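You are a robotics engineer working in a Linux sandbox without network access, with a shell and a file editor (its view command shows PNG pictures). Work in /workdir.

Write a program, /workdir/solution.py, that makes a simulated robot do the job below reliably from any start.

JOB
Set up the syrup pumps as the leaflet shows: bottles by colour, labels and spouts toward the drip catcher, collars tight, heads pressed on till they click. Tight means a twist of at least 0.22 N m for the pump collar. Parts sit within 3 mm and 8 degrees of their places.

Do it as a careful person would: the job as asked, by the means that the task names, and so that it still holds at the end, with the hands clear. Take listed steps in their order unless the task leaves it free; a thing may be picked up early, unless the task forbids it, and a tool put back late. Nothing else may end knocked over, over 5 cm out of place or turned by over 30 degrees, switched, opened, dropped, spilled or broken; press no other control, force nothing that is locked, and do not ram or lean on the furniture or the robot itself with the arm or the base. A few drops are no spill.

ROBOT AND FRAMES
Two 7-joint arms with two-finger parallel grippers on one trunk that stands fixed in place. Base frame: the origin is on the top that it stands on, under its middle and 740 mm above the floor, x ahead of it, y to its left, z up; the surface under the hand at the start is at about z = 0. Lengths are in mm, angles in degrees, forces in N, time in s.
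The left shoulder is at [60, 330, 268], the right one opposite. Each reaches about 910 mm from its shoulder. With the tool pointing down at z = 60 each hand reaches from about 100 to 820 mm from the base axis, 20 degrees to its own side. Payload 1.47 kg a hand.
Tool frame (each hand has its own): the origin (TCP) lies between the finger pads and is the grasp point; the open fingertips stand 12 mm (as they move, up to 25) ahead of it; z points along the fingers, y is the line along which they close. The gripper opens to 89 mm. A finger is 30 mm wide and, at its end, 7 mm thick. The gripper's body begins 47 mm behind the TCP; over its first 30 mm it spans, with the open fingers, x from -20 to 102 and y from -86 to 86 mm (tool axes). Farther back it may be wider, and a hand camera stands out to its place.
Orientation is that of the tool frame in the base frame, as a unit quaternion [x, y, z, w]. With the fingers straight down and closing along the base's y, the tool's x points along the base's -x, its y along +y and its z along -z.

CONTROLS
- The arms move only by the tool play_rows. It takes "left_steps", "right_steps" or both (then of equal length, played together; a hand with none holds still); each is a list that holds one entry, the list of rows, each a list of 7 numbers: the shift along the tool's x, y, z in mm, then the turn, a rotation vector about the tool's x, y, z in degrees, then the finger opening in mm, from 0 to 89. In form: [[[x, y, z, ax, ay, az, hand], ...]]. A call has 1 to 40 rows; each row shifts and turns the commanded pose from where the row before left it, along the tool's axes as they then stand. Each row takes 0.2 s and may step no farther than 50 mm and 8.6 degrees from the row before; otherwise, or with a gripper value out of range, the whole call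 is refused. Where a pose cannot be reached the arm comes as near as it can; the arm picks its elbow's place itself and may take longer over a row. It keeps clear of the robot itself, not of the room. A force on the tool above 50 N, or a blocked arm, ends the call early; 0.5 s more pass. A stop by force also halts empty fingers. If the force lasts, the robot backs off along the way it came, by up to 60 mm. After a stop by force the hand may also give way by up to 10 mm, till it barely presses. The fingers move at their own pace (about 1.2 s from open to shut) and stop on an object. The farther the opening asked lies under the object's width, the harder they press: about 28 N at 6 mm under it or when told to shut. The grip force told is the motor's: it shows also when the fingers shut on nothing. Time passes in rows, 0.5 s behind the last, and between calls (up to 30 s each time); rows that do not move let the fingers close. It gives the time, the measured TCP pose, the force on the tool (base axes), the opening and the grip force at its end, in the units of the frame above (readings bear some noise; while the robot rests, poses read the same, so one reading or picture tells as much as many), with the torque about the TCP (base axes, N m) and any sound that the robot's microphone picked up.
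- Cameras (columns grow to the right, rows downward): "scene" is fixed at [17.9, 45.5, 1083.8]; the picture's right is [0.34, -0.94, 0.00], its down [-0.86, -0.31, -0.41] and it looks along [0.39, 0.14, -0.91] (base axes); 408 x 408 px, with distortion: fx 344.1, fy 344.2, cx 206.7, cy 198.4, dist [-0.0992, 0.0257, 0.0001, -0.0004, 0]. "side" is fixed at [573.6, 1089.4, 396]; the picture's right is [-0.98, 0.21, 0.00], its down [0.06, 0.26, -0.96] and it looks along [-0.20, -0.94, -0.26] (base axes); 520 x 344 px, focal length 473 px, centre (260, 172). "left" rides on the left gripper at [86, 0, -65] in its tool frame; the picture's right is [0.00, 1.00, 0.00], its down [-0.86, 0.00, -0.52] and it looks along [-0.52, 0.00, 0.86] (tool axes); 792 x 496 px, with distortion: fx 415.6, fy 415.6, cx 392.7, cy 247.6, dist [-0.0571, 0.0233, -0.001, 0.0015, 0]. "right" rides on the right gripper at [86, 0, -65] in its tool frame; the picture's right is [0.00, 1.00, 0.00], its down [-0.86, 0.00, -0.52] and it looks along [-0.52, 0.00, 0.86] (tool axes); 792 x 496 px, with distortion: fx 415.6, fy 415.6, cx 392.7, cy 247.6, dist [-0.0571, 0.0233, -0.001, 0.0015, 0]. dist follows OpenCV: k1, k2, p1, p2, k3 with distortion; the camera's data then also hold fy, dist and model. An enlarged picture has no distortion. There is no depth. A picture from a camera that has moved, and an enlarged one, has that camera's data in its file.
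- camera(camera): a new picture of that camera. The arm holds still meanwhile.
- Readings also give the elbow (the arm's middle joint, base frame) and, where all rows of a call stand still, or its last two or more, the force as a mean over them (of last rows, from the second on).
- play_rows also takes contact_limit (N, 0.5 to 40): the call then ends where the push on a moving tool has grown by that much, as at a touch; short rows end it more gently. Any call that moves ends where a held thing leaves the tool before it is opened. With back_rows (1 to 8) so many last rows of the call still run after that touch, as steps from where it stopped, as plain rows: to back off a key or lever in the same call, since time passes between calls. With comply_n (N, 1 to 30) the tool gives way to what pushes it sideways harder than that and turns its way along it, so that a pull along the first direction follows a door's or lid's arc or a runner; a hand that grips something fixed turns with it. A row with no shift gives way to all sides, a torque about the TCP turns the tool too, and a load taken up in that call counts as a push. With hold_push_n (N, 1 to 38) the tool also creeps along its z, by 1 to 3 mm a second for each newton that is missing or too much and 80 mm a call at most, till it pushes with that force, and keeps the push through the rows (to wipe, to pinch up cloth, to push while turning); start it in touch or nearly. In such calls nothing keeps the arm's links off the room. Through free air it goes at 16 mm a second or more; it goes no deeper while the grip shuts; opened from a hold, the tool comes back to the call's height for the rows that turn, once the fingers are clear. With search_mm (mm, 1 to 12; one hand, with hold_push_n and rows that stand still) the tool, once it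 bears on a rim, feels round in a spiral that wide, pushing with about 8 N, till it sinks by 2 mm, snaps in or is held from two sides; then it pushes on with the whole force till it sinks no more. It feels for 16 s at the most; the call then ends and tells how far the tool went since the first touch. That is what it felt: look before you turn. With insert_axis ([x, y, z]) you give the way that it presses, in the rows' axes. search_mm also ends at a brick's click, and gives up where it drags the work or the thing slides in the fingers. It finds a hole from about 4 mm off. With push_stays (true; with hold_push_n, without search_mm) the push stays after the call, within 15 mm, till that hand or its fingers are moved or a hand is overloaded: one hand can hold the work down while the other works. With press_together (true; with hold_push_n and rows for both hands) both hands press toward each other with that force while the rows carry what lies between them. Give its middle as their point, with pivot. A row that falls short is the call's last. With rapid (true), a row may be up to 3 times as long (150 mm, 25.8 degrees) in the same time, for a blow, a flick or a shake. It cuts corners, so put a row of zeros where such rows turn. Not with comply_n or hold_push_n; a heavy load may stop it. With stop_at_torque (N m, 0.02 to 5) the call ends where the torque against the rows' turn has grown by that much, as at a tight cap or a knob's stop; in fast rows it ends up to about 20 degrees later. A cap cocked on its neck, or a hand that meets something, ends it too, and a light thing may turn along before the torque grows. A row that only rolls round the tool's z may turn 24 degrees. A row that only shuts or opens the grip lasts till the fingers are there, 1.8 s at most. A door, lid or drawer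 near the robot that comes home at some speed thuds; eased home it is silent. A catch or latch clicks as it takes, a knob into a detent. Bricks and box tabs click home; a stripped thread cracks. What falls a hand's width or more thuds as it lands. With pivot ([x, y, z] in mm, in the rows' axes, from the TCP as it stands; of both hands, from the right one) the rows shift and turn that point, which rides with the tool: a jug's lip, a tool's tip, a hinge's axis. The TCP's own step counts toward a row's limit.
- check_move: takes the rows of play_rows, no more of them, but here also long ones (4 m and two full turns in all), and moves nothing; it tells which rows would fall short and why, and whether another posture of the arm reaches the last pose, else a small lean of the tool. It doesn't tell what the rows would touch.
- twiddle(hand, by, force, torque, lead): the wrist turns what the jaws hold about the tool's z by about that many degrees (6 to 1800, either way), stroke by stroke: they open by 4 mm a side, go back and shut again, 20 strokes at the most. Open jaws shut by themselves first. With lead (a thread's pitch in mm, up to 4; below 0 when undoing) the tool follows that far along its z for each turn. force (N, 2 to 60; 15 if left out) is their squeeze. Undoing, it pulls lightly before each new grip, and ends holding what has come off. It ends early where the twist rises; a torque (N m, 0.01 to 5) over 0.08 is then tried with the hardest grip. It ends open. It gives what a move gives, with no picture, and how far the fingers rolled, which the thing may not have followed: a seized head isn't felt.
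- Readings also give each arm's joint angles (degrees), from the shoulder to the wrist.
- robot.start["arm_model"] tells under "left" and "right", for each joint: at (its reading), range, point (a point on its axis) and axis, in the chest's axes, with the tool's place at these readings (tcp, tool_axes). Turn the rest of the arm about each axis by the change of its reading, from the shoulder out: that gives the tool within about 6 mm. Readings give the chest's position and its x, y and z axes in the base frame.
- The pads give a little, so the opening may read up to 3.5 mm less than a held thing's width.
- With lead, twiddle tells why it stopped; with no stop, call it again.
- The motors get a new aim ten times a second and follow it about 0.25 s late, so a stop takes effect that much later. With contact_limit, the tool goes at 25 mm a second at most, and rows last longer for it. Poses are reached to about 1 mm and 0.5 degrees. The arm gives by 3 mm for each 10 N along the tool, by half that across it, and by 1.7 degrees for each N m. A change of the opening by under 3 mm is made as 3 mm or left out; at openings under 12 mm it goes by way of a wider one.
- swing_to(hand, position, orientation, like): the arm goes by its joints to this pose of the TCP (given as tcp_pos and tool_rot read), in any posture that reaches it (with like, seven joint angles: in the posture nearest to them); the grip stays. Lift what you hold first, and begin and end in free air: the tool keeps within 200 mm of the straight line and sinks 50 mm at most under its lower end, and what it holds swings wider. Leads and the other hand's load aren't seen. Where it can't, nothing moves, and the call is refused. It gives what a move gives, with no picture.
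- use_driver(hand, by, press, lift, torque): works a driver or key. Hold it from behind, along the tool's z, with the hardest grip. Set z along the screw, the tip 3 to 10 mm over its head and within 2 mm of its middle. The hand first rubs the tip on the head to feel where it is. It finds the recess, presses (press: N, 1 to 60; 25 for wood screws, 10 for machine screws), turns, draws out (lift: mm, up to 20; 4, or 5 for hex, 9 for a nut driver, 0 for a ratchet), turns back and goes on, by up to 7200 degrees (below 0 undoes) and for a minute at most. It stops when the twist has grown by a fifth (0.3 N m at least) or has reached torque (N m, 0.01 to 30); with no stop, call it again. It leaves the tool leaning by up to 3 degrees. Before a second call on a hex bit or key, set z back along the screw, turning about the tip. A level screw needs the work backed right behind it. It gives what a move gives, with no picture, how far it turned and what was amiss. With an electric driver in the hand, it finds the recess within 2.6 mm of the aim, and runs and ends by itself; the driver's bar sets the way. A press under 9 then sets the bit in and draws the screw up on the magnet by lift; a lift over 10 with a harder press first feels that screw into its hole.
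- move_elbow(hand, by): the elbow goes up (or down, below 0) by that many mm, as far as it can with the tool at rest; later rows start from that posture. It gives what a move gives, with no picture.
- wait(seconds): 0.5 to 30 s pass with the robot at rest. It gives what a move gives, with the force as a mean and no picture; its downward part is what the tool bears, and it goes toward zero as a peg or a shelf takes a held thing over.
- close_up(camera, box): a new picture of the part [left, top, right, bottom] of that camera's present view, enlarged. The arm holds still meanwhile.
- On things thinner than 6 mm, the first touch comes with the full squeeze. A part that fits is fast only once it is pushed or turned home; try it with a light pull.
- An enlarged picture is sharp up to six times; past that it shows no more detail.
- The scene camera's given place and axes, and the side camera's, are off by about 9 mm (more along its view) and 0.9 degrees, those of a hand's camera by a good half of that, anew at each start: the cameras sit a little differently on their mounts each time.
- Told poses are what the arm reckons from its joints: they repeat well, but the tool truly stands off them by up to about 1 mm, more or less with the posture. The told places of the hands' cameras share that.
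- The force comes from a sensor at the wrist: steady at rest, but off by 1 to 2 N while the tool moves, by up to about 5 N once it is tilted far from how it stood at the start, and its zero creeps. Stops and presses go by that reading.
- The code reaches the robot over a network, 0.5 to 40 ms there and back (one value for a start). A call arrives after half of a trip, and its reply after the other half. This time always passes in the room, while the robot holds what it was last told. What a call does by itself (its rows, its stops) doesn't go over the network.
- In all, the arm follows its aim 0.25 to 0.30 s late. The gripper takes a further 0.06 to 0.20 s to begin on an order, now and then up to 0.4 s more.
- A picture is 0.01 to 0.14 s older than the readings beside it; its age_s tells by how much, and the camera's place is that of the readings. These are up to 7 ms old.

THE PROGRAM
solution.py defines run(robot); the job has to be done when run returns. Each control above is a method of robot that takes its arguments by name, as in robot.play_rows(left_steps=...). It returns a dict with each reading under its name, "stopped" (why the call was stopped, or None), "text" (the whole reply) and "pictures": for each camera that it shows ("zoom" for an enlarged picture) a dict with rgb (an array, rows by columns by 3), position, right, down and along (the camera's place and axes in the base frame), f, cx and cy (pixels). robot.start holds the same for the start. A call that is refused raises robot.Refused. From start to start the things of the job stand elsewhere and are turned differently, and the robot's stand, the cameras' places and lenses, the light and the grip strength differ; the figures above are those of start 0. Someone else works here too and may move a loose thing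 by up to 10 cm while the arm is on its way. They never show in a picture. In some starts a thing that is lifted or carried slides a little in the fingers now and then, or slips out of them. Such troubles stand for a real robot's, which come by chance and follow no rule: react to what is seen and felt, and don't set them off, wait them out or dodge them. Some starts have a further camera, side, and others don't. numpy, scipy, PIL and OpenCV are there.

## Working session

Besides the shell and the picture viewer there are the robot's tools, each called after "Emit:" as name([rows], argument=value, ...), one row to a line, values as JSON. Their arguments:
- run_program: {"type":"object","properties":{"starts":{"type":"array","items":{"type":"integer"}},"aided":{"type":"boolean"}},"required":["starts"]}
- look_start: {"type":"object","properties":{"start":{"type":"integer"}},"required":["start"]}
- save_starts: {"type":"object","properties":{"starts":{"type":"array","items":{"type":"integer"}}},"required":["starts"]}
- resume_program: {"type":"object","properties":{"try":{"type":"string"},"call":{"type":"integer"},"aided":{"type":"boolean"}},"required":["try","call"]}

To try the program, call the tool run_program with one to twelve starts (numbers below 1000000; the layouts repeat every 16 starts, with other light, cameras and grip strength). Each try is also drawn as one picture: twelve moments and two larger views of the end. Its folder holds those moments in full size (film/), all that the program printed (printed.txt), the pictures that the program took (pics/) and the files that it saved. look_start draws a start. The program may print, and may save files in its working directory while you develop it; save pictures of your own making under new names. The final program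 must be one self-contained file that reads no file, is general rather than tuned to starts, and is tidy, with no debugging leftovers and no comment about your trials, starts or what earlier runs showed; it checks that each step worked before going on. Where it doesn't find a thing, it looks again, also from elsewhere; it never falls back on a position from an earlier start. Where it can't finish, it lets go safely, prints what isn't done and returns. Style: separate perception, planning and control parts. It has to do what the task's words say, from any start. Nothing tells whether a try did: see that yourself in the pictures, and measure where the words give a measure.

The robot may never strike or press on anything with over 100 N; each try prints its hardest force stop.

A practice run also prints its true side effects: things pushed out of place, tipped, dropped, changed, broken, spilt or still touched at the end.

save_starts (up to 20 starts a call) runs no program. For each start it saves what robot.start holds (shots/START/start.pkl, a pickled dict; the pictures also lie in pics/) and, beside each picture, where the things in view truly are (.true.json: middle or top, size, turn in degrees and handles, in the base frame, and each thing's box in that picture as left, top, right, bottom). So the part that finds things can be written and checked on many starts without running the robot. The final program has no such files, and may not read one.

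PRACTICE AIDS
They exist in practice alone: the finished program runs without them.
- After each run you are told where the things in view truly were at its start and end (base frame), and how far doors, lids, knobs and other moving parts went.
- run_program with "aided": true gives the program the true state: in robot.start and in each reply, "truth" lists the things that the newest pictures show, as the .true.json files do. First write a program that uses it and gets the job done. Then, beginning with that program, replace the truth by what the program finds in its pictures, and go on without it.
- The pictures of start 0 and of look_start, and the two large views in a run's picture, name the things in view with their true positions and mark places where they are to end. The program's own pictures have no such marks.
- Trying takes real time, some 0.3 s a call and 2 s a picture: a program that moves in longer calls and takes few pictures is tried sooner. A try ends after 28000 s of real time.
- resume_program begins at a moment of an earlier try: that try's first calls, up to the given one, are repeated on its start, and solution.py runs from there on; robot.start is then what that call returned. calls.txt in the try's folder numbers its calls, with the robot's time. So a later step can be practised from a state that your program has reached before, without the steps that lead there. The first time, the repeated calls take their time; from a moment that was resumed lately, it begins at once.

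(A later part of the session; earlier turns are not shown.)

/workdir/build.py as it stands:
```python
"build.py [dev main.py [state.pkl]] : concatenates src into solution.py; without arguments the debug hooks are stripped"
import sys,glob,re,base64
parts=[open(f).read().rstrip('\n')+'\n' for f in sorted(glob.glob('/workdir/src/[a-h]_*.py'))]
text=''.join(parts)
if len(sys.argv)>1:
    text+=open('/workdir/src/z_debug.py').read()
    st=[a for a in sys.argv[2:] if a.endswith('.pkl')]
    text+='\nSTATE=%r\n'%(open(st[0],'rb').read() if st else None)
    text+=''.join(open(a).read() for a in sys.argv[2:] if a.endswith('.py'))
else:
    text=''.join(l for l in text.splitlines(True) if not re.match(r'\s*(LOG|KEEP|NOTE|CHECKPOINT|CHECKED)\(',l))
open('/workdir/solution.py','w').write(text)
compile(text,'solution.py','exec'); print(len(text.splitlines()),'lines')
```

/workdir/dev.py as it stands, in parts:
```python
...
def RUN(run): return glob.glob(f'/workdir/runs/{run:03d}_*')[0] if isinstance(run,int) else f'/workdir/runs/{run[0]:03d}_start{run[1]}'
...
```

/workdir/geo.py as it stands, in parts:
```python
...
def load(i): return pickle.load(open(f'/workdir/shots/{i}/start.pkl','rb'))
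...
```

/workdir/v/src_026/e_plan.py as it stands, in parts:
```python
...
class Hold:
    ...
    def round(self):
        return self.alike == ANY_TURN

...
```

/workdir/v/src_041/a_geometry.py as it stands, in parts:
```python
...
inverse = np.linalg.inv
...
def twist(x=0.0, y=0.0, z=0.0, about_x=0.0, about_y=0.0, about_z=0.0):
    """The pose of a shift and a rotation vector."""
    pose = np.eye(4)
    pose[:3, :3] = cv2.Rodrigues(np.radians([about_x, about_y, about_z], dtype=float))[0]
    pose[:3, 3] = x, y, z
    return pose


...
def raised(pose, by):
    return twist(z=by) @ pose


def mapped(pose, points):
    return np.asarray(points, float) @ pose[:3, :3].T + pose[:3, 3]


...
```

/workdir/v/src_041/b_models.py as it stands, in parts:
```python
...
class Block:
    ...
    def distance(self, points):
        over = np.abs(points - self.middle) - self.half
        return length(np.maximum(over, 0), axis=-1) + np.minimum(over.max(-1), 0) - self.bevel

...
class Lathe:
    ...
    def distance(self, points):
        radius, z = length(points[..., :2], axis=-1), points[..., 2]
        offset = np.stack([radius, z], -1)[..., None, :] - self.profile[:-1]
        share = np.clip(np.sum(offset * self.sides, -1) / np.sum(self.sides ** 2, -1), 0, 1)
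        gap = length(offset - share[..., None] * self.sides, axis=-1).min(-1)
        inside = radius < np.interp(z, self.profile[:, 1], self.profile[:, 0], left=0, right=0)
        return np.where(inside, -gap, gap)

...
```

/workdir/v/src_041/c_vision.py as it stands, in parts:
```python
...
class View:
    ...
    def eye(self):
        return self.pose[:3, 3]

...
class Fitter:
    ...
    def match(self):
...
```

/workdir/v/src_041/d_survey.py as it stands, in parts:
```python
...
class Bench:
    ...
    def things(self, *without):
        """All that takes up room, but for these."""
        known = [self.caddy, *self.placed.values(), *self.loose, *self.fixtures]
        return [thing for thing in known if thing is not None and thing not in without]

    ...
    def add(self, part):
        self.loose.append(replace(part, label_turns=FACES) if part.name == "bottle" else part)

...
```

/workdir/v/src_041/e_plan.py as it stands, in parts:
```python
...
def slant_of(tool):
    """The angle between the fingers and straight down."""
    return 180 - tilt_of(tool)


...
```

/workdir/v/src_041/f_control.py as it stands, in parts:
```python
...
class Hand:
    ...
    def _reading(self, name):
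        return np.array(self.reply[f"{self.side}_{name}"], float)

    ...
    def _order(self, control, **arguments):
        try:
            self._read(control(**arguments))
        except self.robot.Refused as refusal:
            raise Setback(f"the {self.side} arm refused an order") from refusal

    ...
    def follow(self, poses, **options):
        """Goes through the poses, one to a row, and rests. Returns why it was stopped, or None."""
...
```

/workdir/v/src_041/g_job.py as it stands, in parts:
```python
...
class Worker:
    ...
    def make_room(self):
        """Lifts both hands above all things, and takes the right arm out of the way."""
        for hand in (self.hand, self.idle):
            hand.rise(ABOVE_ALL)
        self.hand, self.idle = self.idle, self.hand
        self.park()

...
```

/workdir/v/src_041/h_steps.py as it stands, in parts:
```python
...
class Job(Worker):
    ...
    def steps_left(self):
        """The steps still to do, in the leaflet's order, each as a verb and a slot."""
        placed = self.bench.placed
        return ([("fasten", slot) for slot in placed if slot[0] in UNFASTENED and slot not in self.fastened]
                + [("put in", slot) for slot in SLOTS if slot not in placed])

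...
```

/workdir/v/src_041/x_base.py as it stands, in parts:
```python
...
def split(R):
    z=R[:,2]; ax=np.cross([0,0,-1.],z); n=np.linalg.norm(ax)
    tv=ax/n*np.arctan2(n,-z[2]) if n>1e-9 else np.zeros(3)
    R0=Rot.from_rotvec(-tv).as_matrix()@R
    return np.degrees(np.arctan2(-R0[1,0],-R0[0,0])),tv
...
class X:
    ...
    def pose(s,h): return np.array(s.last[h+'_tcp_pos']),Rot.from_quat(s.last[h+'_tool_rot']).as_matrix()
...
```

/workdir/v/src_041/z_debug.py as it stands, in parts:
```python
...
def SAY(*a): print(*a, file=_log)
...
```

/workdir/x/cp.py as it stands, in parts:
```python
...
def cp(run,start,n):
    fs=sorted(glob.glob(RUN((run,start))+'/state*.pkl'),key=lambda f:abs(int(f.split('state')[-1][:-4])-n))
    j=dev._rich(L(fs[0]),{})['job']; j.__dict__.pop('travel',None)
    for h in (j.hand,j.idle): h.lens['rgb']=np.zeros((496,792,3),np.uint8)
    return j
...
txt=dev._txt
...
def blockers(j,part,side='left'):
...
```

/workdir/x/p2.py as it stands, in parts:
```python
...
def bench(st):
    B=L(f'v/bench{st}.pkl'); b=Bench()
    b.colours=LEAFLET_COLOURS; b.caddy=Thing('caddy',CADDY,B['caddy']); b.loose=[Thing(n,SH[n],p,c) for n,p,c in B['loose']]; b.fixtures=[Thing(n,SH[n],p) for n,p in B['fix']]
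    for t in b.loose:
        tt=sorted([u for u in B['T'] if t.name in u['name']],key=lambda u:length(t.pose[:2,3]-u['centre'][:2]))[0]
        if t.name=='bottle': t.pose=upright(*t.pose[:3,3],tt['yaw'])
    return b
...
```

```bash
cd /workdir/x; cat > q30.py <<'E'
from cp import *
for st in (96,97,102):
    fs=sorted(glob.glob(RUN((40,st))+'/state*.pkl')); print(st,[f[-7:-4] for f in fs[-5:]])
    for f in fs[-3:]:
        j=cp(40,st,int(f.split('state')[-1][:-4]))
        step=j.steps_left()[0]; name=step[1][0]
        parts=[p for p in j.bench.loose if p.name==name]
        print(' ',f[-7:-4],step,txt(parts), txt(j.bench.caddy), txt(j.bench.fixtures))
        for p in parts: print('    ',txt(p),blockers(j,p),blockers(j,p,'right'))
        if parts: break
E
OMP_NUM_THREADS=1 python3 q30.py 2>&1 | cut -c1-700; grep -n -B6 -A3 "forearm on something" ../runs/040_start101/log.txt | cut -c1-420
```

```text
96 ['385', '402', '421', '717', '775']
  421 ('put in', ('spring', 2)) (<spring [336. 251.  34.] 113>) <caddy [282. 255.   0.] -29> (<leaflet [584. 106.  -0.] -127> <wall [584. 106.  -0.] -127> <rack [644. 392.  -0.] 22>)
     <spring [336. 251.  34.] 113> {(5, ('bottle', 'bottle', 'body', 'body', 'collar', 'collar', 'spring')): 72, (5, ('bottle', 'body', 'body', 'collar', 'collar', 'spring')): 1, (5, 'reach'): 29, (5, ('bottle', 'bottle', 'body', 'collar', 'collar', 'spring')): 9, (5, ('bottle', 'bottle', 'body', 'collar', 'collar')): 9, (5, ('bottle', 'bottle', 'body', 'collar')): 22, (5, ('bottle', 'body', 'collar')): 16, (5, ('bottle', 'bottle', 'bottle', 'body', 'body', 'collar', 'collar', 'spring')): 1, (5, ('bottle', 'bottle', 'bottle', 'body', 'body', 'body', 'collar', 'collar', 'spring')): 1, (5, ('bottle', 'bottle', 'body', 'body', 'collar', 'spring')): 2,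 (5, ('bottle', 'bottle', 'bottle', 'body', 
97 ['324', '341', '352', '405', '458']
  352 ('put in', ('collar', 2)) (<collar [427. -41.  -0.] 0>) <caddy [424.  92.   0.] -140> (<leaflet [585.  84.   0.] -136> <wall [585.  84.   0.] -136> <jar [1012.  322.    0.] -0> <rack [600. 376.  -0.] 51>)
     <collar [427. -41.  -0.] 0> {(4, ('caddy', 'bottle', 'bottle', 'leaflet')): 5, (4, ('caddy', 'bottle', 'body', 'leaflet')): 30, (4, ('caddy', 'bottle', 'leaflet')): 24, (4, ('bottle', 'leaflet')): 8, (4, ('bottle', 'bottle', 'leaflet')): 1, (4, ('caddy', 'bottle', 'bottle', 'body', 'leaflet')): 6, (4, ('caddy', 'bottle', 'bottle', 'body', 'body', 'collar', 'leaflet')): 15, (4, ('caddy', 'bottle', 'bottle', 'body', 'collar', 'leaflet')): 7, (4, ('bottle', 'body', 'leaflet')): 6, (4, 'reach'): 12, (4, ('bottle', 'body')): 1, (4, ('bottle', 'bottle')): 1, (4, ('bottle', 'bottle', 'body', 'leaflet')): 3, (4, ('caddy', 'leaflet')): 13, (4, ('leaflet',)): 9, (4, ('bottle', 'bottle', 'body')):
102 ['271', '292', '310', '379', '665']
  310 ('put in', ('body', 2)) (<body [748. 387.  17.] 56>) <caddy [381. 277.  -0.] -49> (<leaflet [587.  37.   0.] -134> <wall [587.  37.   0.] -134> <jar [1057.  356.    0.] -0> <rack [709. 332.   0.] 56>)
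     <body [748. 387.  17.] 56> {(131, 'reach'): 92, (131, 'OK'): 28} {(131, 'reach'): 120}
433- #475 1053s l 4r  at [ 331.9 -149.5   70.6] F[-0.2 -0.1 -0.6] T[-0.07 -0.08 -0.02] op 36.9/24.1 J[26, 33, 47, 115, -72, 55, -62] 
434-  v476 in hand collar [[ 358.72 -149.88   58.45] yaw 83.11 tilt 90.0 share 0.73 n 146] [-0.31 -0.05 -0.02  0.01  0.04  0.01] (((349.00 -149.00 59.00) 90.00 90 (33.00 85.00)))
435-  v476 no slide collar [[ 358.75 -149.9    57.64] yaw 179.25 tilt 86.5 share 0.83 n 146] [-0.37 -0.04 -0.36  0.05  3.59  0.08]
436- #478 1057s l 15r  at [ 233.8 -191.7   99.8] F[-0.3  0.4 -0.2] T[-0.01 -0.06  0.1 ] op 36.9/23.9 J[-14, 77, 74, 122, -25, 28, -74] 
437-  v479 in hand collar [[ 226.04 -200.06   72.9 ] yaw -134.87 tilt 0.3 share 0.89 n 146] [ 0.13 -0.01 -0.15 -0.01 -0.16 -0.01] (((225.00 -199.00 83.00) -174.00 0 (73.00 93.00)))
438-  v479 no slide collar [[ 225.9  -200.18   73.01] yaw -134.87 tilt 0.7 share 0.95 n 146] [ 0.2   0.01 -0.35  0.01  0.84  0.01]
439: #480 1061s l 17r {'contact_limit': 4} at [ 237.5 -195.3   54.8] F[-0.4  0.6 -0.2] T[-0.02 -0.06  0.13] op 36.9/24.2 J[-12, 81, 70, 120, -27, 26, -78] {'stopped': 'row 16: the arm was blocked (forearm on something outside)', 'the left forearm leant on something, up to 56 N': '', 'hardest press of base, trunk or arm so far': '56 N'}
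440:  v480 SETBACK the left arm was stopped (stopped in row 16 (left hand): the arm was blocked (forearm on something outside))
441- #481 1063s l 4r  at [ 236.7 -193.8   98.1] F[-0.5  0.6 -0.5] T[-0.04 -0.06  0.15] op 36.9/23.5 J[-14, 77, 74, 122, -25, 28, -75] {'the left forearm leant on something, up to 15 N': '', 'hardest press of base, trunk or arm so far': '56 N'}
442- #483 1066s l 14r  at [ 331.3 -148.7   69.1] F[-0.3  0.1 -0.6] T[-0.1  -0.1  -0.03] op 36.9/23.5 J[29, 32, 44, 116, -70, 53, -62] {'hardest press of base, trunk or arm so far': '56 N'}
443- #484 1068s l 9r {'contact_limit': 4} at [ 331.  -148.9   35.6] F[-0.1  0.  -0.3] T[-0.09 -0.05 -0.02] op 36.9/24.2 J[31, 36, 41, 115, -74, 52, -59] {'hardest press of base, trunk or arm so far': '56 N'}
```

```bash
cd /workdir; sed -n 1,322p src/b_models.py | sed -n '150,322p'
```

```text
    def edges(self, eye):
        edges = self.inner.edges(mapped(self.back, eye))
        return np.c_[mapped(self.pose, edges[:, :3]), edges[:, 3:6] @ self.pose[:3, :3].T, edges[:, 6]]


class Shape:
    """Solids that take up room, and the edges by which the whole is known in a picture."""

    def __init__(self, solids, marks=(), outlined=True):
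        self.solids = list(solids)
        self.features = list(marks) + (self.solids if outlined else [])
        self.hulls = [solid.surface(12.0) for solid in self.solids]
        self.points = np.vstack(self.hulls)
        self.middle = (self.points.min(0) + self.points.max(0)) / 2
        self.radius = length(self.points - self.middle, axis=1).max()
        self.height = self.points[:, 2].max()

    @cached_property
    def skin(self):
        return self.surface(2.0)

    def distance(self, points):
        return np.min([solid.distance(points) for solid in self.solids], axis=0)

    def surface(self, step):
        return np.vstack([solid.surface(step) for solid in self.solids])

    def edges(self, eye):
        return np.vstack([feature.edges(eye) for feature in self.features])


@dataclass(eq=False)
class Thing:
    """A shape at a pose. The parts stand on z = 0 of their own frame and face toward its -y."""
    name: str
    shape: Shape
    pose: np.ndarray
    colour: str = ""
    label_turns: tuple = (0,)       # a bottle's label may face -y after any of these turns of its frame

    def at(self, pose):
        return replace(self, pose=pose)

    def distance(self, points):
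        return self.shape.distance(mapped(inverse(self.pose), points))

    @property
    def middle(self):
        return mapped(self.pose, self.shape.middle)

    @property
    def points(self):
        return mapped(self.pose, self.shape.points)

    @property
    def standing(self):
        return tilt_of(self.pose) < 15


def joined(name, things):
    """The things as one, at the pose of the first."""
    back = inverse(things[0].pose)
    return Thing(name, Shape([Posed(thing.shape, back @ thing.pose) for thing in things]), things[0].pose)


POCKETS_X, POCKET_Y, POCKET_HALF, POCKET_FLOOR, CADDY_TOP = (-85.0, 0.0, 85.0), 32.5, 25.5, 10.0, 34.0
TRAY_Y, TRAY_FLOOR, TRAY_RIM = -37.5, 8.0, 14.0
LEAFLET_COLOURS = ("red", "green", "orange")

CADDY = Shape(
    [Block((-130, 130), (-72.5, -2.5), (0, TRAY_RIM)), Block((-130, 130), (-2.5, 72.5), (0, CADDY_TOP))],
    [line for x in POCKETS_X for line in frame((x - POCKET_HALF, x + POCKET_HALF),
                                               (POCKET_Y - POCKET_HALF, POCKET_Y + POCKET_HALF), CADDY_TOP, 1, 5.0)]
    + frame((-110.5, 110.5), (TRAY_Y - 25.5, TRAY_Y + 25.5), TRAY_RIM, 1, 9.0)
    + frame((-130, 130), (-2.5, 72.5), CADDY_TOP, 0, 10.0)
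    + frame((-130, 130), (-72.5, -2.5), TRAY_RIM, 0, 10.0)[::2]
    + frame((-130, 130), (-72.5, -2.5), TRAY_RIM, 0, 10.0)[3:],
    outlined=False)

SLOT_PITCH, CATCHER_TOP = 210 / 26, 16.6
SLOTS_X = (np.arange(26) - 12.5) * SLOT_PITCH
CATCHER_PAN = Block((-110, 110), (-25, 25), (0, CATCHER_TOP), 1.0, step=8.0)
CATCHER_GRID = frame((-105, 105), (-20, 20), CATCHER_TOP, 0, 8.0)
CATCHER = Shape(
    [CATCHER_PAN],
    CATCHER_GRID
    + [Line((x + side * 1.6, -13, CATCHER_TOP), (x + side * 1.6, 13, CATCHER_TOP), (side, 0, 0), 1, 12.0)
       for x in SLOTS_X for side in (-1, 1)]
    + [Line((x - 1, side * 15.2, CATCHER_TOP), (x + 1, side * 15.2, CATCHER_TOP), (0, side, 0), 1)
       for x in SLOTS_X for side in (-1, 1)],
    outlined=False)

SHOULDER_Z, NECK_Z = 105.0, 128.0
BOTTLE = Shape([Block((-24.6, 24.6), (-24.6, 24.6), (0, SHOULDER_Z), 3.1),
                Lathe([(14, SHOULDER_Z), (14, NECK_Z - 0.6)])], [Ring(10.35, NECK_Z - 0.6, 1)])

FLANGE_Z, RACK_TOP = 111.0, 128.0
BODY = Shape([Lathe([(3.05, 0), (3.05, 75.5), (9.65, 76.5), (9.65, FLANGE_Z), (13.5, FLANGE_Z), (13.5, 114.4),
                     (7.6, 114.4), (7.6, 127.6), (5.6, 128), (5.6, 161.5), (3.8, 163)])], [Ring(3.8, 163, count=16)])

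COLLAR = Shape([Lathe([(18.25, 0), (18.5, 2), (18.5, 19.3), (18.2, 19.6)], sign=1)],
               [Ring(18.2, 19.6), Ring(8.35, 19.6), Ring(15.7, 0, 1, 60)])
COLLAR_HOLES = Shape(COLLAR.solids, COLLAR.features[1:3], outlined=False)
END_OVER_END = twist(z=COLLAR.height, about_x=180)

SPRING = Shape([Lathe([(10.3, 2), (10.3, 22.9)], step=1.5)])

HEAD = Shape([Lathe([(12.05, 0), (12.05, 20), (16, 20), (16, 25.3), (14, 27.5)], sign=1),
              Block((-4.4, 4.4), (-56.7, -12), (18.1, 24.5), 1.0, sign=1, step=2.5),
              Posed(Lathe([(3, 11.5), (3, 18.1)], sign=1), twist(y=-52))],
             [Ring(14, 27.5), Ring(5.7, 0, 1, 18)])

RACK_X = (-65.0, 0.0, 65.0)
RACK = Shape([Block((-112, 112), (-42, 42), (0, 10)), Block((-112, 112), (-22, 22), (0, RACK_TOP))],
             frame((-112, 112), (-22, 22), RACK_TOP), outlined=False)

LEAFLET_SLANT = twist(z=5, about_x=60)
LEAFLET = Shape([Posed(Block((-210, 210), (0, 300), (-4, 0)), LEAFLET_SLANT), Block((-210, 210), (0, 150), (0, 4)),
                 Block((-210, 210), (146, 156), (0, 260))],
                [Posed(line, LEAFLET_SLANT) for line in np.delete(frame((-210, 210), (0, 300), 0, -1), 1)],
                outlined=False)

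WALL = Shape([Block((-900, 900), (190, 214), (0, 900))])

JAR = Shape([Lathe([(50, 0), (50, 200)], step=6.0)])

PARTS = {"catcher": CATCHER, "bottle": BOTTLE, "body": BODY, "collar": COLLAR, "spring": SPRING, "head": HEAD}


def resting(shape, tipped, rolled=0.0):
    """The shape's pose on a level after it has turned about its own axis and then tipped over toward x."""
    turn = twist(about_y=tipped) @ twist(about_z=rolled)
    sunk = shape.distance(-1e6 * turn[2:3, :3])[0] - 1e6 if tipped else 0.0
    return twist(*-mapped(turn, shape.middle)[:2], -sunk) @ turn


def fingertips_ahead(opening):
    """How far the fingertips stand ahead of the TCP."""
    return float(np.interp(opening, [0, 21, 37, 56, 72, 89], [24, 24, 23.2, 20.8, 17, 11.5]))


def finger_solids(opening):
    """The fingers with their links, in the tool's frame."""
    tip, inner = fingertips_ahead(opening), opening / 2
    link_y, link_z = np.interp(opening, [10, 56, 89], [57, 77, 87]), np.interp(opening, [10, 56, 89], [-42, -55, -67])
    pieces = [((-15, 15), (inner, inner + 7), (tip - 40, tip)),
              ((-11, 11), (inner + 7, inner + 13), (tip - 40, tip - 9)),
              ((-18, 18), (inner + 3, inner + 19), (tip - 52, tip - 36)),
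              ((-15, 15), (inner + 10, link_y - 14), (link_z - 10, (link_z + tip - 38) / 2 + 6)),
              ((-15, 15), (link_y - 20, link_y), (link_z - 22, link_z + 10))]
    return [Block(xs, sorted(side * np.array(ys)), zs) for xs, ys, zs in pieces for side in (-1, 1)]


OPEN_FINGERS = Shape(
    finger_solids(88.8)[:2],
    [Line(np.multiply(start, (1, side, 1)), np.multiply(end, (1, side, 1)), np.multiply(outward, (1, side, 1)), 1, step)
     for start, end, outward, step in (((14.5, 47.4, 11.15), (14.5, 50.6, 11.15), (0, 0, 1), 0.3),
                                       ((11, 44.6, 10.8), (-11, 44.6, 10.8), (0, -1, 0), 2.0),
                                       ((-15, 44.8, 7.5), (-15, 44.8, 0.5), (0, -1, 0), 1.0),
                                       ((15, 52.05, 9.5), (15, 52.05, 2.5), (0, 1, 0), 1.0)) for side in (-1, 1)],
    outlined=False)

PALM = [Block((-21, 21), (-52, 52), (-80, -47)), Block((-38, 38), (-52, 52), (-150, -80), 8.0),
        Block((-56, -30), (-18, 18), (-121, -80)), Lathe([(48, -300), (48, -150)])]
CAMERA_MOUNT = [Block((66, 104), (-17, 17), (-86, -47)), Block((38, 80), (-7, 7), (-135, -86))]
WRIST_ROOM = Block((-45, 121), (-121, 121), (-45, 45), 30.0)       # x points to the side that lies uppermost

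POST = Shape([Lathe([(50, 0), (50, 45)]), Lathe([(38, 45), (38, 90)]), Block((-108, 75), (-27, 27), (88, 112), 3.0)])
MAST = Shape([Block((-17, 17), (-17, 17), (0, 700), 8.0)])
ARM_FOOT = Shape([Lathe([(65, 0), (65, 12)]), Lathe([(50, 12), (50, 330)])])
KEPT_FROM_OWN_FOOT = Shape([Lathe([(62, 0), (62, 330)])])
KEPT_FROM_OTHER_ARM = Shape([Lathe([(62, 0), (62, 90), (105, 105), (105, 200), (120, 210), (120, 420), (90, 600)])])
```

```bash
cd /workdir/x; cat > q31.py <<'E'
from cp import *
import re,pickle
st0=pickle.load(open('/workdir/shots/0/start.pkl','rb'))
M=st0['arm_model']
from scipy.spatial.transform import Rotation as Ro
def fk(side,J):
    m=M[side]; js=m['joints'] if 'joints' in m else None
    T=np.eye(4); pts=[]
    for j,a in zip(js,J):
        p=np.array(j['point'],float); pts.append(mapped(T,p))
        R=np.eye(4); R[:3,:3]=Ro.from_rotvec(np.radians(a-j['at'])*np.array(j['axis'])).as_matrix(); R[:3,3]=p-R[:3,:3]@p
        T=T@R
    return np.array(pts)+(0,0,268),mapped(T,np.array(m['tcp'],float))+(0,0,268)
if __name__=='__main__':
    print(str(M['left'])[:1500])
    print(fk('left',st0['left_joint angles']),st0['left_elbow'],st0['left_tcp_pos'])
    print(fk('left',[-12, 81, 70, 120, -27, 26, -78]))
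    j=cp(40,101,470); print(txt(j.bench.things()))
E
OMP_NUM_THREADS=1 python3 q31.py 2>&1 | cut -c1-1500
```

```text
{'at': [-60.14, -23.65, 25.01, 126.42, 10.13, 75.45, 140.42], 'range': [[-175.0, 175.0], [-116.0, 118.0], [-175.0, 175.0], [-3.0, 181.0], [-175.0, 175.0], [-95.0, 178.0], [-175.0, 175.0]], 'point': [[60.0, 330.0, 0.0], [60.0, 330.0, 0.0], [1.5, 228.1, 268.4], [42.4, 254.8, 287.5], [321.4, 467.7, 275.3], [321.4, 467.7, 275.3], [380.1, 516.0, 178.3]], 'axis': [[0.0, 0.0, -1.0], [-0.8673, 0.4979, 0.0], [0.1997, 0.3479, -0.916], [-0.5931, 0.7871, 0.1696], [-0.7462, -0.6165, 0.2513], [-0.637, 0.7709, -0.0006], [-0.0003, 0.0005, 1.0]], 'slides': [False, False, False, False, False, False, False], 'tcp': [380.1, 516.0, 28.5], 'tool_axes': [[-1.0, 0.0003, -0.0003], [0.0003, 1.0, -0.0005], [0.0003, -0.0005, -1.0]]}
Traceback (most recent call last):
  File "/workdir/x/q31.py", line 16, in <module>
    print(fk('left',st0['left_joint angles']),st0['left_elbow'],st0['left_tcp_pos'])
          ~~^^^^^^^^^^^^^^^^^^^^^^^^^^^^^^^^^
  File "/workdir/x/q31.py", line 9, in fk
    for j,a in zip(js,J):
               ~~~^^^^^^
TypeError: 'NoneType' object is not iterable
```

```bash
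cd /workdir/x; cat > q31.py <<'E'
from cp import *
import re,pickle
st0=pickle.load(open('/workdir/shots/0/start.pkl','rb'))
M=st0['arm_model']
from scipy.spatial.transform import Rotation as Ro
def fk(side,J):
    m=M[side]; T=np.eye(4); pts=[]
    for p,ax,at,a in zip(m['point'],m['axis'],m['at'],J):
        p=np.array(p,float); pts.append(mapped(T,p))
        R=np.eye(4); R[:3,:3]=Ro.from_rotvec(np.radians(a-at)*np.array(ax)).as_matrix(); R[:3,3]=p-R[:3,:3]@p
        T=T@R
    tool=np.eye(4); tool[:3,:3]=np.array(m['tool_axes']).T; tool[:3,3]=m['tcp']
    return np.array(pts)+(0,0,268),twist(z=268)@T@tool
if __name__=='__main__':
    print(fk('left',[-12, 81, 70, 120, -27, 26, -78]))
    j=cp(40,101,470); print(txt(j.bench.things()))
    out=[]
    for d in sorted(glob.glob('/workdir/runs/03[349]_start*')+glob.glob('/workdir/runs/040_start*')):
        run,st=int(d.split('/')[-1][:3]),int(d.split('start')[-1]); job=None
        for l in open(d+'/log.txt'):
            if (m:=re.match(r'\s+== checkpoint (\d+)',l)):
                try: job=cp(run,st,int(m[1]))
                except Exception as e: job=None
            if job and (m:=re.match(r' #(\d+) \S+ ([lr]) .* J\[([^]]*)\]',l)):
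                side={'l':'left','r':'right'}[m[2]]; J=eval(m[3]); P,tool=fk(side,J)
                seg=np.linspace(P[3],P[4],12)
                if seg[:,2].min()<330:
                    ds=[(t.distance(seg).min(),t.name) for t in job.bench.things()]
                    dd=min(ds)
                    if dd[0]<125 or P[3][2]<300: out.append((dd[0],dd[1],run,st,int(m[1]),m[2],round(slant_of(tool)),P[3][2].round(),P[4][2].round(),J))
    seen=set()
    for o in sorted(out):
        if (k:=(o[2],o[3],o[4]//15)) not in seen: seen.add(k); print(txt(o))
E
OMP_NUM_THREADS=1 python3 q31.py 2>&1 | cut -c1-600 | head -50
```

```text
(array([[  60.  ,  330.  ,  268.  ],
       [  60.  ,  330.  ,  268.  ],
       [ 343.07,  390.17,  313.77],
       [ 356.1 ,  342.56,  296.06],
       [ 338.57,   16.65,  166.47],
       [ 338.57,   16.65,  166.47],
       [ 327.4 , -101.14,  132.  ]]), array([[  -0.36,   -0.71,   -0.6 ,  237.13],
       [  -0.35,    0.7 ,   -0.62, -193.77],
       [   0.86,   -0.01,   -0.5 ,   56.42],
       [   0.  ,    0.  ,    0.  ,    1.  ]]))
(<caddy [394. 208.  -0.] -139> <catcher [369. 236.   8.] 41> <bottlegreen [416. 184.  10.] -139> <bottlered [479. 240.  10.] -138> <bottleorange [352. 127.  10.] -139> <body [416. 184.  27.] 41> <body [479. 240.  27.] 41> <body [352. 127.  27.] 13> <collar [416. 184. 125.] -78> <head [ 117. -144.    0.] -79> <head [242. -58.   0.] -175> <head [369.  -2.   0.] 80> <spring [523. 132.   0.] -0> <spring [260.  58.   0.] 0> <spring [268. 321.  -0.] 0> <collar [157. 249.  -0.] 0> <collar [ 359. -149.   19.] 0 tilt 90 ax 180> <leaflet [610.  93.  -0.] -137> <wall [610.  93.  -0.] -137> <jar [1062.  3
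(22.23 body 40 101 480 l 60 296.00 166.00 (-12 81 70 120 -27 26 -78))
(40.97 body 40 101 337 l 60 337.00 165.00 (-6 72 64 120 0 22 -100))
(48.66 body 40 101 478 l 59 320.00 205.00 (-14 77 74 122 -25 28 -74))
(51.29 body 33 68 303 l 60 303.00 183.00 (148 -80 -108 145 24 -24 -113))
(91.00 body 40 101 661 l 1 512.00 272.00 (15 25 8 121 -6 35 12))
(92.02 body 33 71 393 l 24 502.00 257.00 (18 28 0 119 -46 30 -79))
(95.40 head 40 101 448 l 60 430.00 84.00 (73 47 -4 136 8 -62 3))
(96.27 body 33 71 375 l 1 517.00 272.00 (6 23 -3 124 2 34 32))
(96.36 body 40 103 663 l 25 505.00 265.00 (14 27 4 119 -50 30 -78))
(98.81 body 40 101 941 l 1 529.00 279.00 (25 19 16 130 -10 31 -38))
(100.53 body 40 103 646 l 0 517.00 277.00 (0 23 4 123 -2 34 36))
(101.16 body 34 73 312 l 0 548.00 274.00 (10 10 10 144 -4 26 22))
(103.06 body 40 96 391 l 0 534.00 277.00 (4 17 19 134 -11 30 31))
(103.69 body 39 89 417 l 0 548.00 275.00 (5 10 14 144 -5 26 23))
(108.91 body 40 101 904 l 1 531.00 273.00 (31 18 16 133 -9 31 -109))
(110.91 body 39 89 376 l 30 546.00 276.00 (-31 13 48 145 -52 51 -29))
(112.62 head 40 99 977 l 11 485.00 288.00 (32 33 -1 104 4 54 -169))
(114.08 leaflet 40 101 456 l 29 405.00 268.00 (25 54 34 80 -5 71 54))
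(116.57 body 39 94 663 l 60 378.00 213.00 (2 63 61 108 -2 69 -117))
(117.63 body 33 66 421 l 12 563.00 282.00 (58 -3 12 159 -16 33 -36))
(118.11 body 39 89 392 l 1 559.00 271.00 (-26 2 26 156 -2 23 2))
(118.47 body 34 73 410 l 1 512.00 276.00 (31 25 15 121 -10 35 -21))
(121.30 body 34 72 480 l 0 533.00 274.00 (35 17 -15 134 8 30 -80))
(122.25 body 39 93 116 l 24 369.00 296.00 (2 60 -6 55 -16 50 57))
(122.27 body 34 73 362 l 0 555.00 278.00 (0 5 8 150 -1 25 -21))
(124.11 body 33 66 352 l 0 566.00 277.00 (69 -11 7 169 4 22 73))
(181.85 wall 39 93 553 l 91 284.00 303.00 (-100 -85 100 24 -13 143 88))
(185.63 wall 39 93 555 l 90 242.00 213.00 (-101 -94 96 21 4 143 100))
(272.63 bottle 33 64 155 l 15 249.00 501.00 (95 -102 -36 146 -30 122 -51))
(275.13 bottle 40 96 161 l 14 249.00 499.00 (94 -102 -36 147 -30 122 -52))
```

```bash
cd /workdir/x; cat > q30.py <<'E'
from cp import *
def short(j,p,side):
    C=collections.Counter()
    for (h,b),n in blockers(j,p,side).items():
        C[h, b if isinstance(b,str) else '+'.join(sorted({'stack' if x in('bottle','body','collar','spring') else x for x in b}))]+=n
    return dict(C)
if __name__=='__main__':
  for st,n in ((97,352),(102,379)):
    j=cp(40,st,n); name=j.steps_left()[0][1][0]
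    for p in [p for p in j.bench.loose if p.name==name]:
        print(st,txt(p),'middle in caddy frame',mapped(inverse(j.bench.caddy.pose),p.middle).round()); print('  L',short(j,p,'left')); print('  R',short(j,p,'right'))
E
OMP_NUM_THREADS=1 python3 q30.py 2>&1 | cut -c1-900; cd ..; grep -h "the held thing left the tool'" runs/0[34]*/log.txt | grep -v SETBACK | sed 's/ F\[.*{/ {/' | cut -c1-130 | wc -l; python3 - <<'E'
from PIL import Image, ImageDraw
W=Image.new('RGB',(4*400,400))
for i,s in enumerate((96,97,98,102)):
    import glob
    im=Image.open(sorted(glob.glob(f'/workdir/runs/040_start{s}/film/*'))[-1]); w,h=im.size
    im=im.crop((w//2-130,60,w//2+130,320)).resize((400,400),Image.LANCZOS); ImageDraw.Draw(im).text((4,4),str(s),fill='yellow'); W.paste(im,(i*400,0))
W.save('/workdir/v/m.png')
E
```

```text
97 <collar [427. -41.  -0.] 0> middle in caddy frame [ 82. 105.  10.]
  L {(4, 'caddy+leaflet+stack'): 93, (4, 'leaflet+stack'): 18, (4, 'reach'): 12, (4, 'stack'): 3, (4, 'caddy+leaflet'): 13, (4, 'leaflet'): 9, (4, 'caddy+stack'): 13, (4, 'leaflet+wall'): 3, (4, 'leaflet+stack+wall'): 1, (4, 'caddy+catcher+leaflet+stack'): 1, (4, 'caddy+catcher+stack'): 2}
  R {(4, 'caddy+leaflet+stack'): 80, (4, 'reach'): 13, (4, 'leaflet+stack'): 20, (4, 'stack'): 5, (4, 'caddy+leaflet'): 13, (4, 'leaflet'): 9, (4, 'caddy+stack'): 14, (4, 'leaflet+wall'): 9, (4, 'leaflet+stack+wall'): 1, (4, 'caddy+catcher+leaflet+stack'): 1, (4, 'caddy+catcher+stack'): 3}
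102 <body [541. 281.   3.] 147 tilt 85 ax 147> middle in caddy frame [ 24. 100.  10.]
  L {(147, 'self'): 22, (147, 'caddy+stack'): 155, (147, 'reach'): 54, (147, 'caddy'): 24, (94, 'caddy+stack'): 57, (94, 'self'): 48, (48, 'caddy+stack'): 15, (48, 'stack'): 38, (22, 'stack'): 9}
  R {(147, 'reach'): 193, (147, 'arm+caddy+stack'): 9, (147, 'self'): 7, (147, 'caddy+stack'): 46, (94, 'reach'): 90, (94, 'caddy+stack'): 6, (94, 'self'): 9, (48, 'reach'): 53, (22, 'reach'): 9}
33
```

View /workdir/v/m.png

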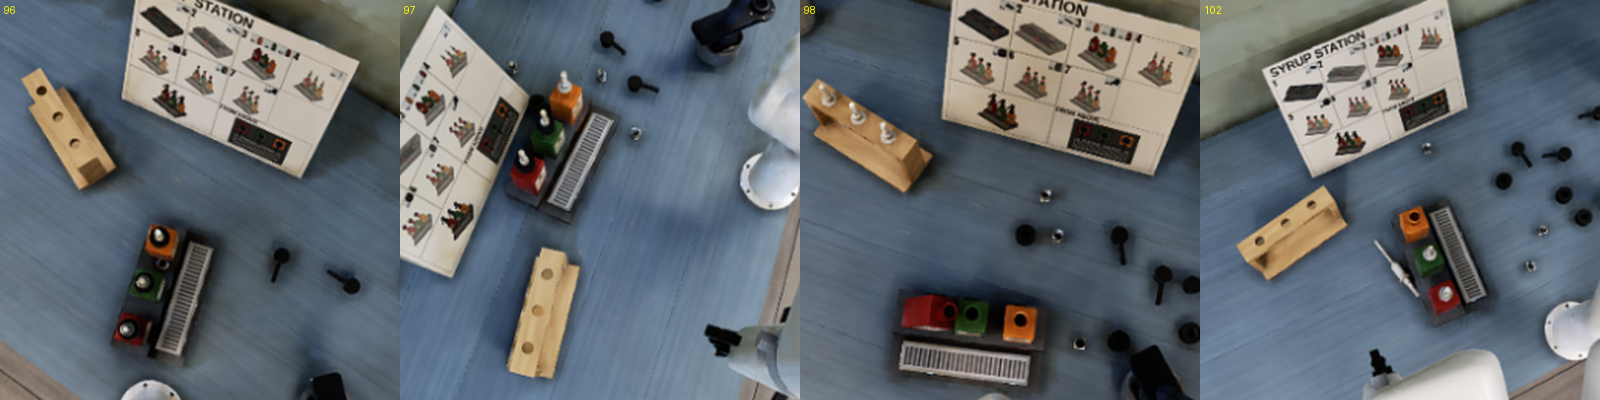

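```bash
cd /workdir; cat > x/t40.py <<'E'
def script(job, extra):
    job.make_room(); h = job.hand; r = h.robot
    def say(tag):
        SAY(tag, h.reply['time_s'], h.pose[:3,3], 'elbow', h._reading('elbow'), 'J', h._reading('joint angles').round(), h.reply['stopped'], [k for k in h.reply if not k.startswith(('left_','right_','chest'))], h.reply['text'][:160].replace('\n',' '))
    def tool_of(J):
        m = r.start['arm_model']['left']; T = np.eye(4)
        for p, ax, at, a in zip(m['point'], m['axis'], m['at'], J):
            R = np.eye(4); R[:3,:3] = Rotation.from_rotvec(np.radians(a-at)*np.array(ax)).as_matrix(); R[:3,3] = p - R[:3,:3] @ p; T = T @ R
        t = np.eye(4); t[:3,:3] = np.array(m['tool_axes']).T; t[:3,3] = m['tcp']
        return twist(z=268) @ T @ t
    for J in ([-14,77,74,122,-25,28,-74], [-6,72,64,120,0,22,-100], [2,63,61,108,-2,69,-117]):
        goal = raised(tool_of(J), 230)
        try:
            h._order(r.swing_to, hand='left', position=goal[:3,3].tolist(), orientation=Rotation.from_matrix(goal[:3,:3]).as_quat().tolist(), like=[float(a) for a in J]); say('swung')
            h.aim = h.pose
            h._order(r.move_elbow, hand='left', by=-250); say('down')
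            for by in (100, 300, 300):
                h._order(r.move_elbow, hand='left', by=by); say(f'up {by}')
            h.follow([h.aim]); say('rest')
        except Setback as e: SAY('refused', e.__cause__)
E
python3 build.py dev x/t40.py
```

```text
2853 lines
```

Emit:
run_program(starts=[101], aided=true)

```text
start 101: the program ran to its end; ended at 46 s after 26 calls; force stops 0; side effects: none; picture: runs/042_start101/film.png
truly, at the start (base frame, mm): syrup caddy middle [394.0, 207.0, 17.0], turned -138.0 degrees; drip catcher middle [295.0, -147.0, 9.0], turned 41.0 degrees; syrup bottle middle [593.0, 452.0, 64.0], turned 49.0 degrees; pump body middle [716.0, 374.0, 99.0], turned -127.0 degrees; pump spring middle [266.0, 321.0, 12.0], turned -26.0 degrees; syrup bottle middle [559.0, 532.0, 64.0], turned 62.0 degrees; pump body middle [677.0, 322.0, 99.0], turned -127.0 degrees; pump spring middle [521.0, 133.0, 12.0], turned -51.0 degrees; syrup bottle middle [446.0, 448.0, 64.0], turned -93.0 degrees; pump body middle [639.0, 270.0, 99.0], turned -127.0 degrees; pump spring middle [257.0, 59.0, 12.0], turned 178.0 degrees; pump collar middle [155.0, 251.0, 10.0], turned 133.0 degrees; pump collar middle [182.0, 139.0, 10.0], turned -21.0 degrees; pump collar middle [22.0, 101.0, 10.0], turned -103.0 degrees; pump head middle [387.0, -5.0, 14.0], turned 80.0 degrees; pump head middle [240.0, -37.0, 14.0], turned -174.0 degrees
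truly, at the end (base frame, mm): syrup caddy middle [394.0, 207.0, 17.0], turned -138.0 degrees; drip catcher middle [295.0, -147.0, 9.0], turned 41.0 degrees; syrup bottle middle [593.0, 452.0, 64.0], turned 49.0 degrees; pump body middle [716.0, 374.0, 99.0], turned -127.0 degrees; pump spring middle [266.0, 321.0, 12.0], turned -26.0 degrees; syrup bottle middle [559.0, 532.0, 64.0], turned 62.0 degrees; pump body middle [677.0, 322.0, 99.0], turned -127.0 degrees; pump spring middle [521.0, 133.0, 12.0], turned -51.0 degrees; syrup bottle middle [446.0, 448.0, 64.0], turned -93.0 degrees; pump body middle [639.0, 270.0, 99.0], turned -127.0 degrees; pump spring middle [257.0, 59.0, 12.0], turned 178.0 degrees; pump collar middle [155.0, 251.0, 10.0], turned 133.0 degrees; pump collar middle [182.0, 139.0, 10.0], turned -21.0 degrees; pump collar middle [22.0, 101.0, 10.0], turned -103.0 degrees; pump head middle [387.0, -5.0, 14.0], turned 80.0 degrees; pump head middle [240.0, -37.0, 14.0], turned -174.0 degrees
```

```bash
cd /workdir; grep -v "^ #" runs/042_start101/log.txt | cut -c1-330
```

```text
swung 21.7 [ 236.3 -190.9  325.8] elbow [321.8 369.1 405. ] J [-20.  64.  99. 115. -14.  45. -60.] None ['stopped', 'text', 'time_s', 'truth', 'pictures'] time_s: 21.7 left_tcp_pos: [236.3, -190.9, 325.8] left_tool_rot: [-0.34, 0.801, -0.186, -0.456] left_ft_force: [-0.2, 0.4, 0.2] left_ft_torque: [0.05, -0.06, 0.
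down 23.4 [ 237.2 -190.6  325. ] elbow [335.  274.1 167.8] J [  4. 116. 132. 109. -75.  84. -26.] None ['stopped', 'text', 'time_s', 'truth', 'pictures'] time_s: 23.4 left_tcp_pos: [237.2, -190.6, 325.0] left_tool_rot: [-0.342, 0.799, -0.186, -0.458] left_ft_force: [-0.6, 0.4, -0.3] left_ft_torque: [0.01, -0.05, 
up 100 24.6 [ 237. -190.  325.] elbow [358.1 339.  266. ] J [-11.  94. 112. 112. -53.  62. -35.] None ['stopped', 'text', 'time_s', 'truth', 'pictures'] time_s: 24.6 left_tcp_pos: [237.0, -190.0, 325.0] left_tool_rot: [-0.342, 0.8, -0.186, -0.456] left_ft_force: [0.0, 0.4, -0.3] left_ft_torque: [0.02, -0.01, 0.0
up 300 27.0 [ 235.8 -190.7  326. ] elbow [144.9 294.  551.1] J [  -8.   11.   64.  111.   55.   64. -105.] None ['stopped', 'text', 'time_s', 'truth', 'pictures'] time_s: 27.0 left_tcp_pos: [235.8, -190.7, 326.0] left_tool_rot: [-0.341, 0.801, -0.187, -0.456] left_ft_force: [-0.2, -0.1, -0.4] left_ft_torque: [0.04, -0.01,
up 300 27.8 [ 236.6 -190.5  325.2] elbow [145.9 293.9 550.8] J [  -8.   11.   64.  111.   55.   64. -105.] None ['stopped', 'text', 'time_s', 'left hand out of reach, approached as far as the arm can', 'truth', 'pictures'] time_s: 27.8 left_tcp_pos: [236.6, -190.5, 325.2] left_tool_rot: [-0.342, 0.801, -0.186, -0.455] left_ft_fo
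rest 28.7 [ 236.6 -190.5  325.2] elbow [145.9 293.9 550.8] J [  -8.   11.   64.  111.   55.   64. -105.] None ['stopped', 'text', 'time_s', "left joints allow a turn about the tool's z of", 'truth', 'pictures'] time_s: 28.7 left_tcp_pos: [236.6, -190.5, 325.2] left_tool_rot: [-0.342, 0.801, -0.186, -0.455] left_ft_force: [-0.1, 
swung 30.3 [ 236.2 -193.3  260.6] elbow [296.8 358.1 444.9] J [-19.  52.  89. 120.   8.  38. -83.] None ['stopped', 'text', 'time_s', 'truth', 'pictures'] time_s: 30.3 left_tcp_pos: [236.2, -193.3, 260.6] left_tool_rot: [-0.33, 0.802, -0.197, -0.458] left_ft_force: [-0.4, 0.1, -0.1] left_ft_torque: [0.04, -0.06, 0
down 32.2 [ 236.2 -193.1  260.8] elbow [348.  335.1 194.1] J [-11. 108. 110. 115. -66.  65. -36.] None ['stopped', 'text', 'time_s', 'truth', 'pictures'] time_s: 32.2 left_tcp_pos: [236.2, -193.1, 260.8] left_tool_rot: [-0.332, 0.801, -0.197, -0.459] left_ft_force: [-0.4, 0.2, 0.2] left_ft_torque: [0.07, -0.08, 0
up 100 33.3 [ 236.4 -193.1  260.5] elbow [354.1 365.1 296.1] J [-17.  86.  98. 118. -43.  48. -48.] None ['stopped', 'text', 'time_s', 'truth', 'pictures'] time_s: 33.3 left_tcp_pos: [236.4, -193.1, 260.5] left_tool_rot: [-0.331, 0.801, -0.197, -0.458] left_ft_force: [-0.2, 0.4, -0.3] left_ft_torque: [0.02, -0.03, 
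up 300 35.7 [ 236.8 -193.4  261.3] elbow [163.8 280.  541.9] J [   5.   15.   52.  116.   58.   59. -115.] None ['stopped', 'text', 'time_s', 'left hand out of reach, approached as far as the arm can', 'truth', 'pictures'] time_s: 35.7 left_tcp_pos: [236.8, -193.4, 261.3] left_tool_rot: [-0.33, 0.802, -0.197, -0.458] left_ft_for
up 300 36.5 [ 236.4 -193.5  261.2] elbow [163.8 280.  541.9] J [   5.   15.   52.  116.   58.   59. -115.] None ['stopped', 'text', 'time_s', 'left hand out of reach, approached as far as the arm can', 'truth', 'pictures'] time_s: 36.5 left_tcp_pos: [236.4, -193.5, 261.2] left_tool_rot: [-0.33, 0.802, -0.196, -0.457] left_ft_for
rest 37.5 [ 236.4 -193.5  261.1] elbow [163.8 280.  541.9] J [   5.   15.   52.  116.   58.   59. -115.] None ['stopped', 'text', 'time_s', "left joints allow a turn about the tool's z of", 'truth', 'pictures'] time_s: 37.5 left_tcp_pos: [236.4, -193.5, 261.1] left_tool_rot: [-0.33, 0.802, -0.196, -0.458] left_ft_force: [-0.5, 0
swung 39.1 [ 172.3 -100.2  288.9] elbow [282.  311.1 464.9] J [  -8.   46.   81.  102.   12.   88. -105.] None ['stopped', 'text', 'time_s', 'truth', 'pictures'] time_s: 39.1 left_tcp_pos: [172.3, -100.2, 288.9] left_tool_rot: [-0.003, 0.867, 0.0, -0.499] left_ft_force: [0.2, 0.4, 0.5] left_ft_torque: [0.04, -0.01, 0.09]
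down 40.7 [ 173.2 -100.2  288.2] elbow [347.  270.1 214.1] J [  3. 106. 121.  98. -41. 103. -60.] None ['stopped', 'text', 'time_s', 'truth', 'pictures'] time_s: 40.7 left_tcp_pos: [173.2, -100.2, 288.2] left_tool_rot: [-0.004, 0.866, 0.001, -0.5] left_ft_force: [0.0, -0.1, -0.3] left_ft_torque: [0.07, 0.05, 0.04
up 100 41.9 [ 172.9 -100.   288.6] elbow [353.1 312.1 315.1] J [ -7.  83. 104. 101. -21.  91. -76.] None ['stopped', 'text', 'time_s', 'truth', 'pictures'] time_s: 41.9 left_tcp_pos: [172.9, -100.0, 288.6] left_tool_rot: [-0.002, 0.866, 0.002, -0.499] left_ft_force: [-0.1, 0.0, 0.0] left_ft_torque: [0.06, 0.03, 0.0
up 300 43.9 [ 172.5 -100.2  289.2] elbow [174.  246.2 530. ] J [  26.   19.   30.   99.   38.  101. -128.] None ['stopped', 'text', 'time_s', 'left hand out of reach, approached as far as the arm can', 'truth', 'pictures'] time_s: 43.9 left_tcp_pos: [172.5, -100.2, 289.2] left_tool_rot: [-0.001, 0.867, 0.002, -0.499] left_ft_for
up 300 44.8 [ 172.7 -100.1  288.6] elbow [173.9 245.1 530.1] J [  26.   19.   30.   99.   38.  101. -128.] None ['stopped', 'text', 'time_s', 'left hand out of reach, approached as far as the arm can', 'truth', 'pictures'] time_s: 44.8 left_tcp_pos: [172.7, -100.1, 288.6] left_tool_rot: [-0.001, 0.867, 0.002, -0.498] left_ft_for
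rest 45.7 [ 172.8 -100.1  288.7] elbow [173.9 245.1 530.1] J [  26.   19.   30.   99.   38.  101. -128.] None ['stopped', 'text', 'time_s', "left joints allow a turn about the tool's z of", 'truth', 'pictures'] time_s: 45.7 left_tcp_pos: [172.8, -100.1, 288.7] left_tool_rot: [-0.001, 0.867, 0.002, -0.498] left_ft_force: [-0.2, 0
  v26 END ((put in (catcher 1)) (put in (bottle 1))) 16
```

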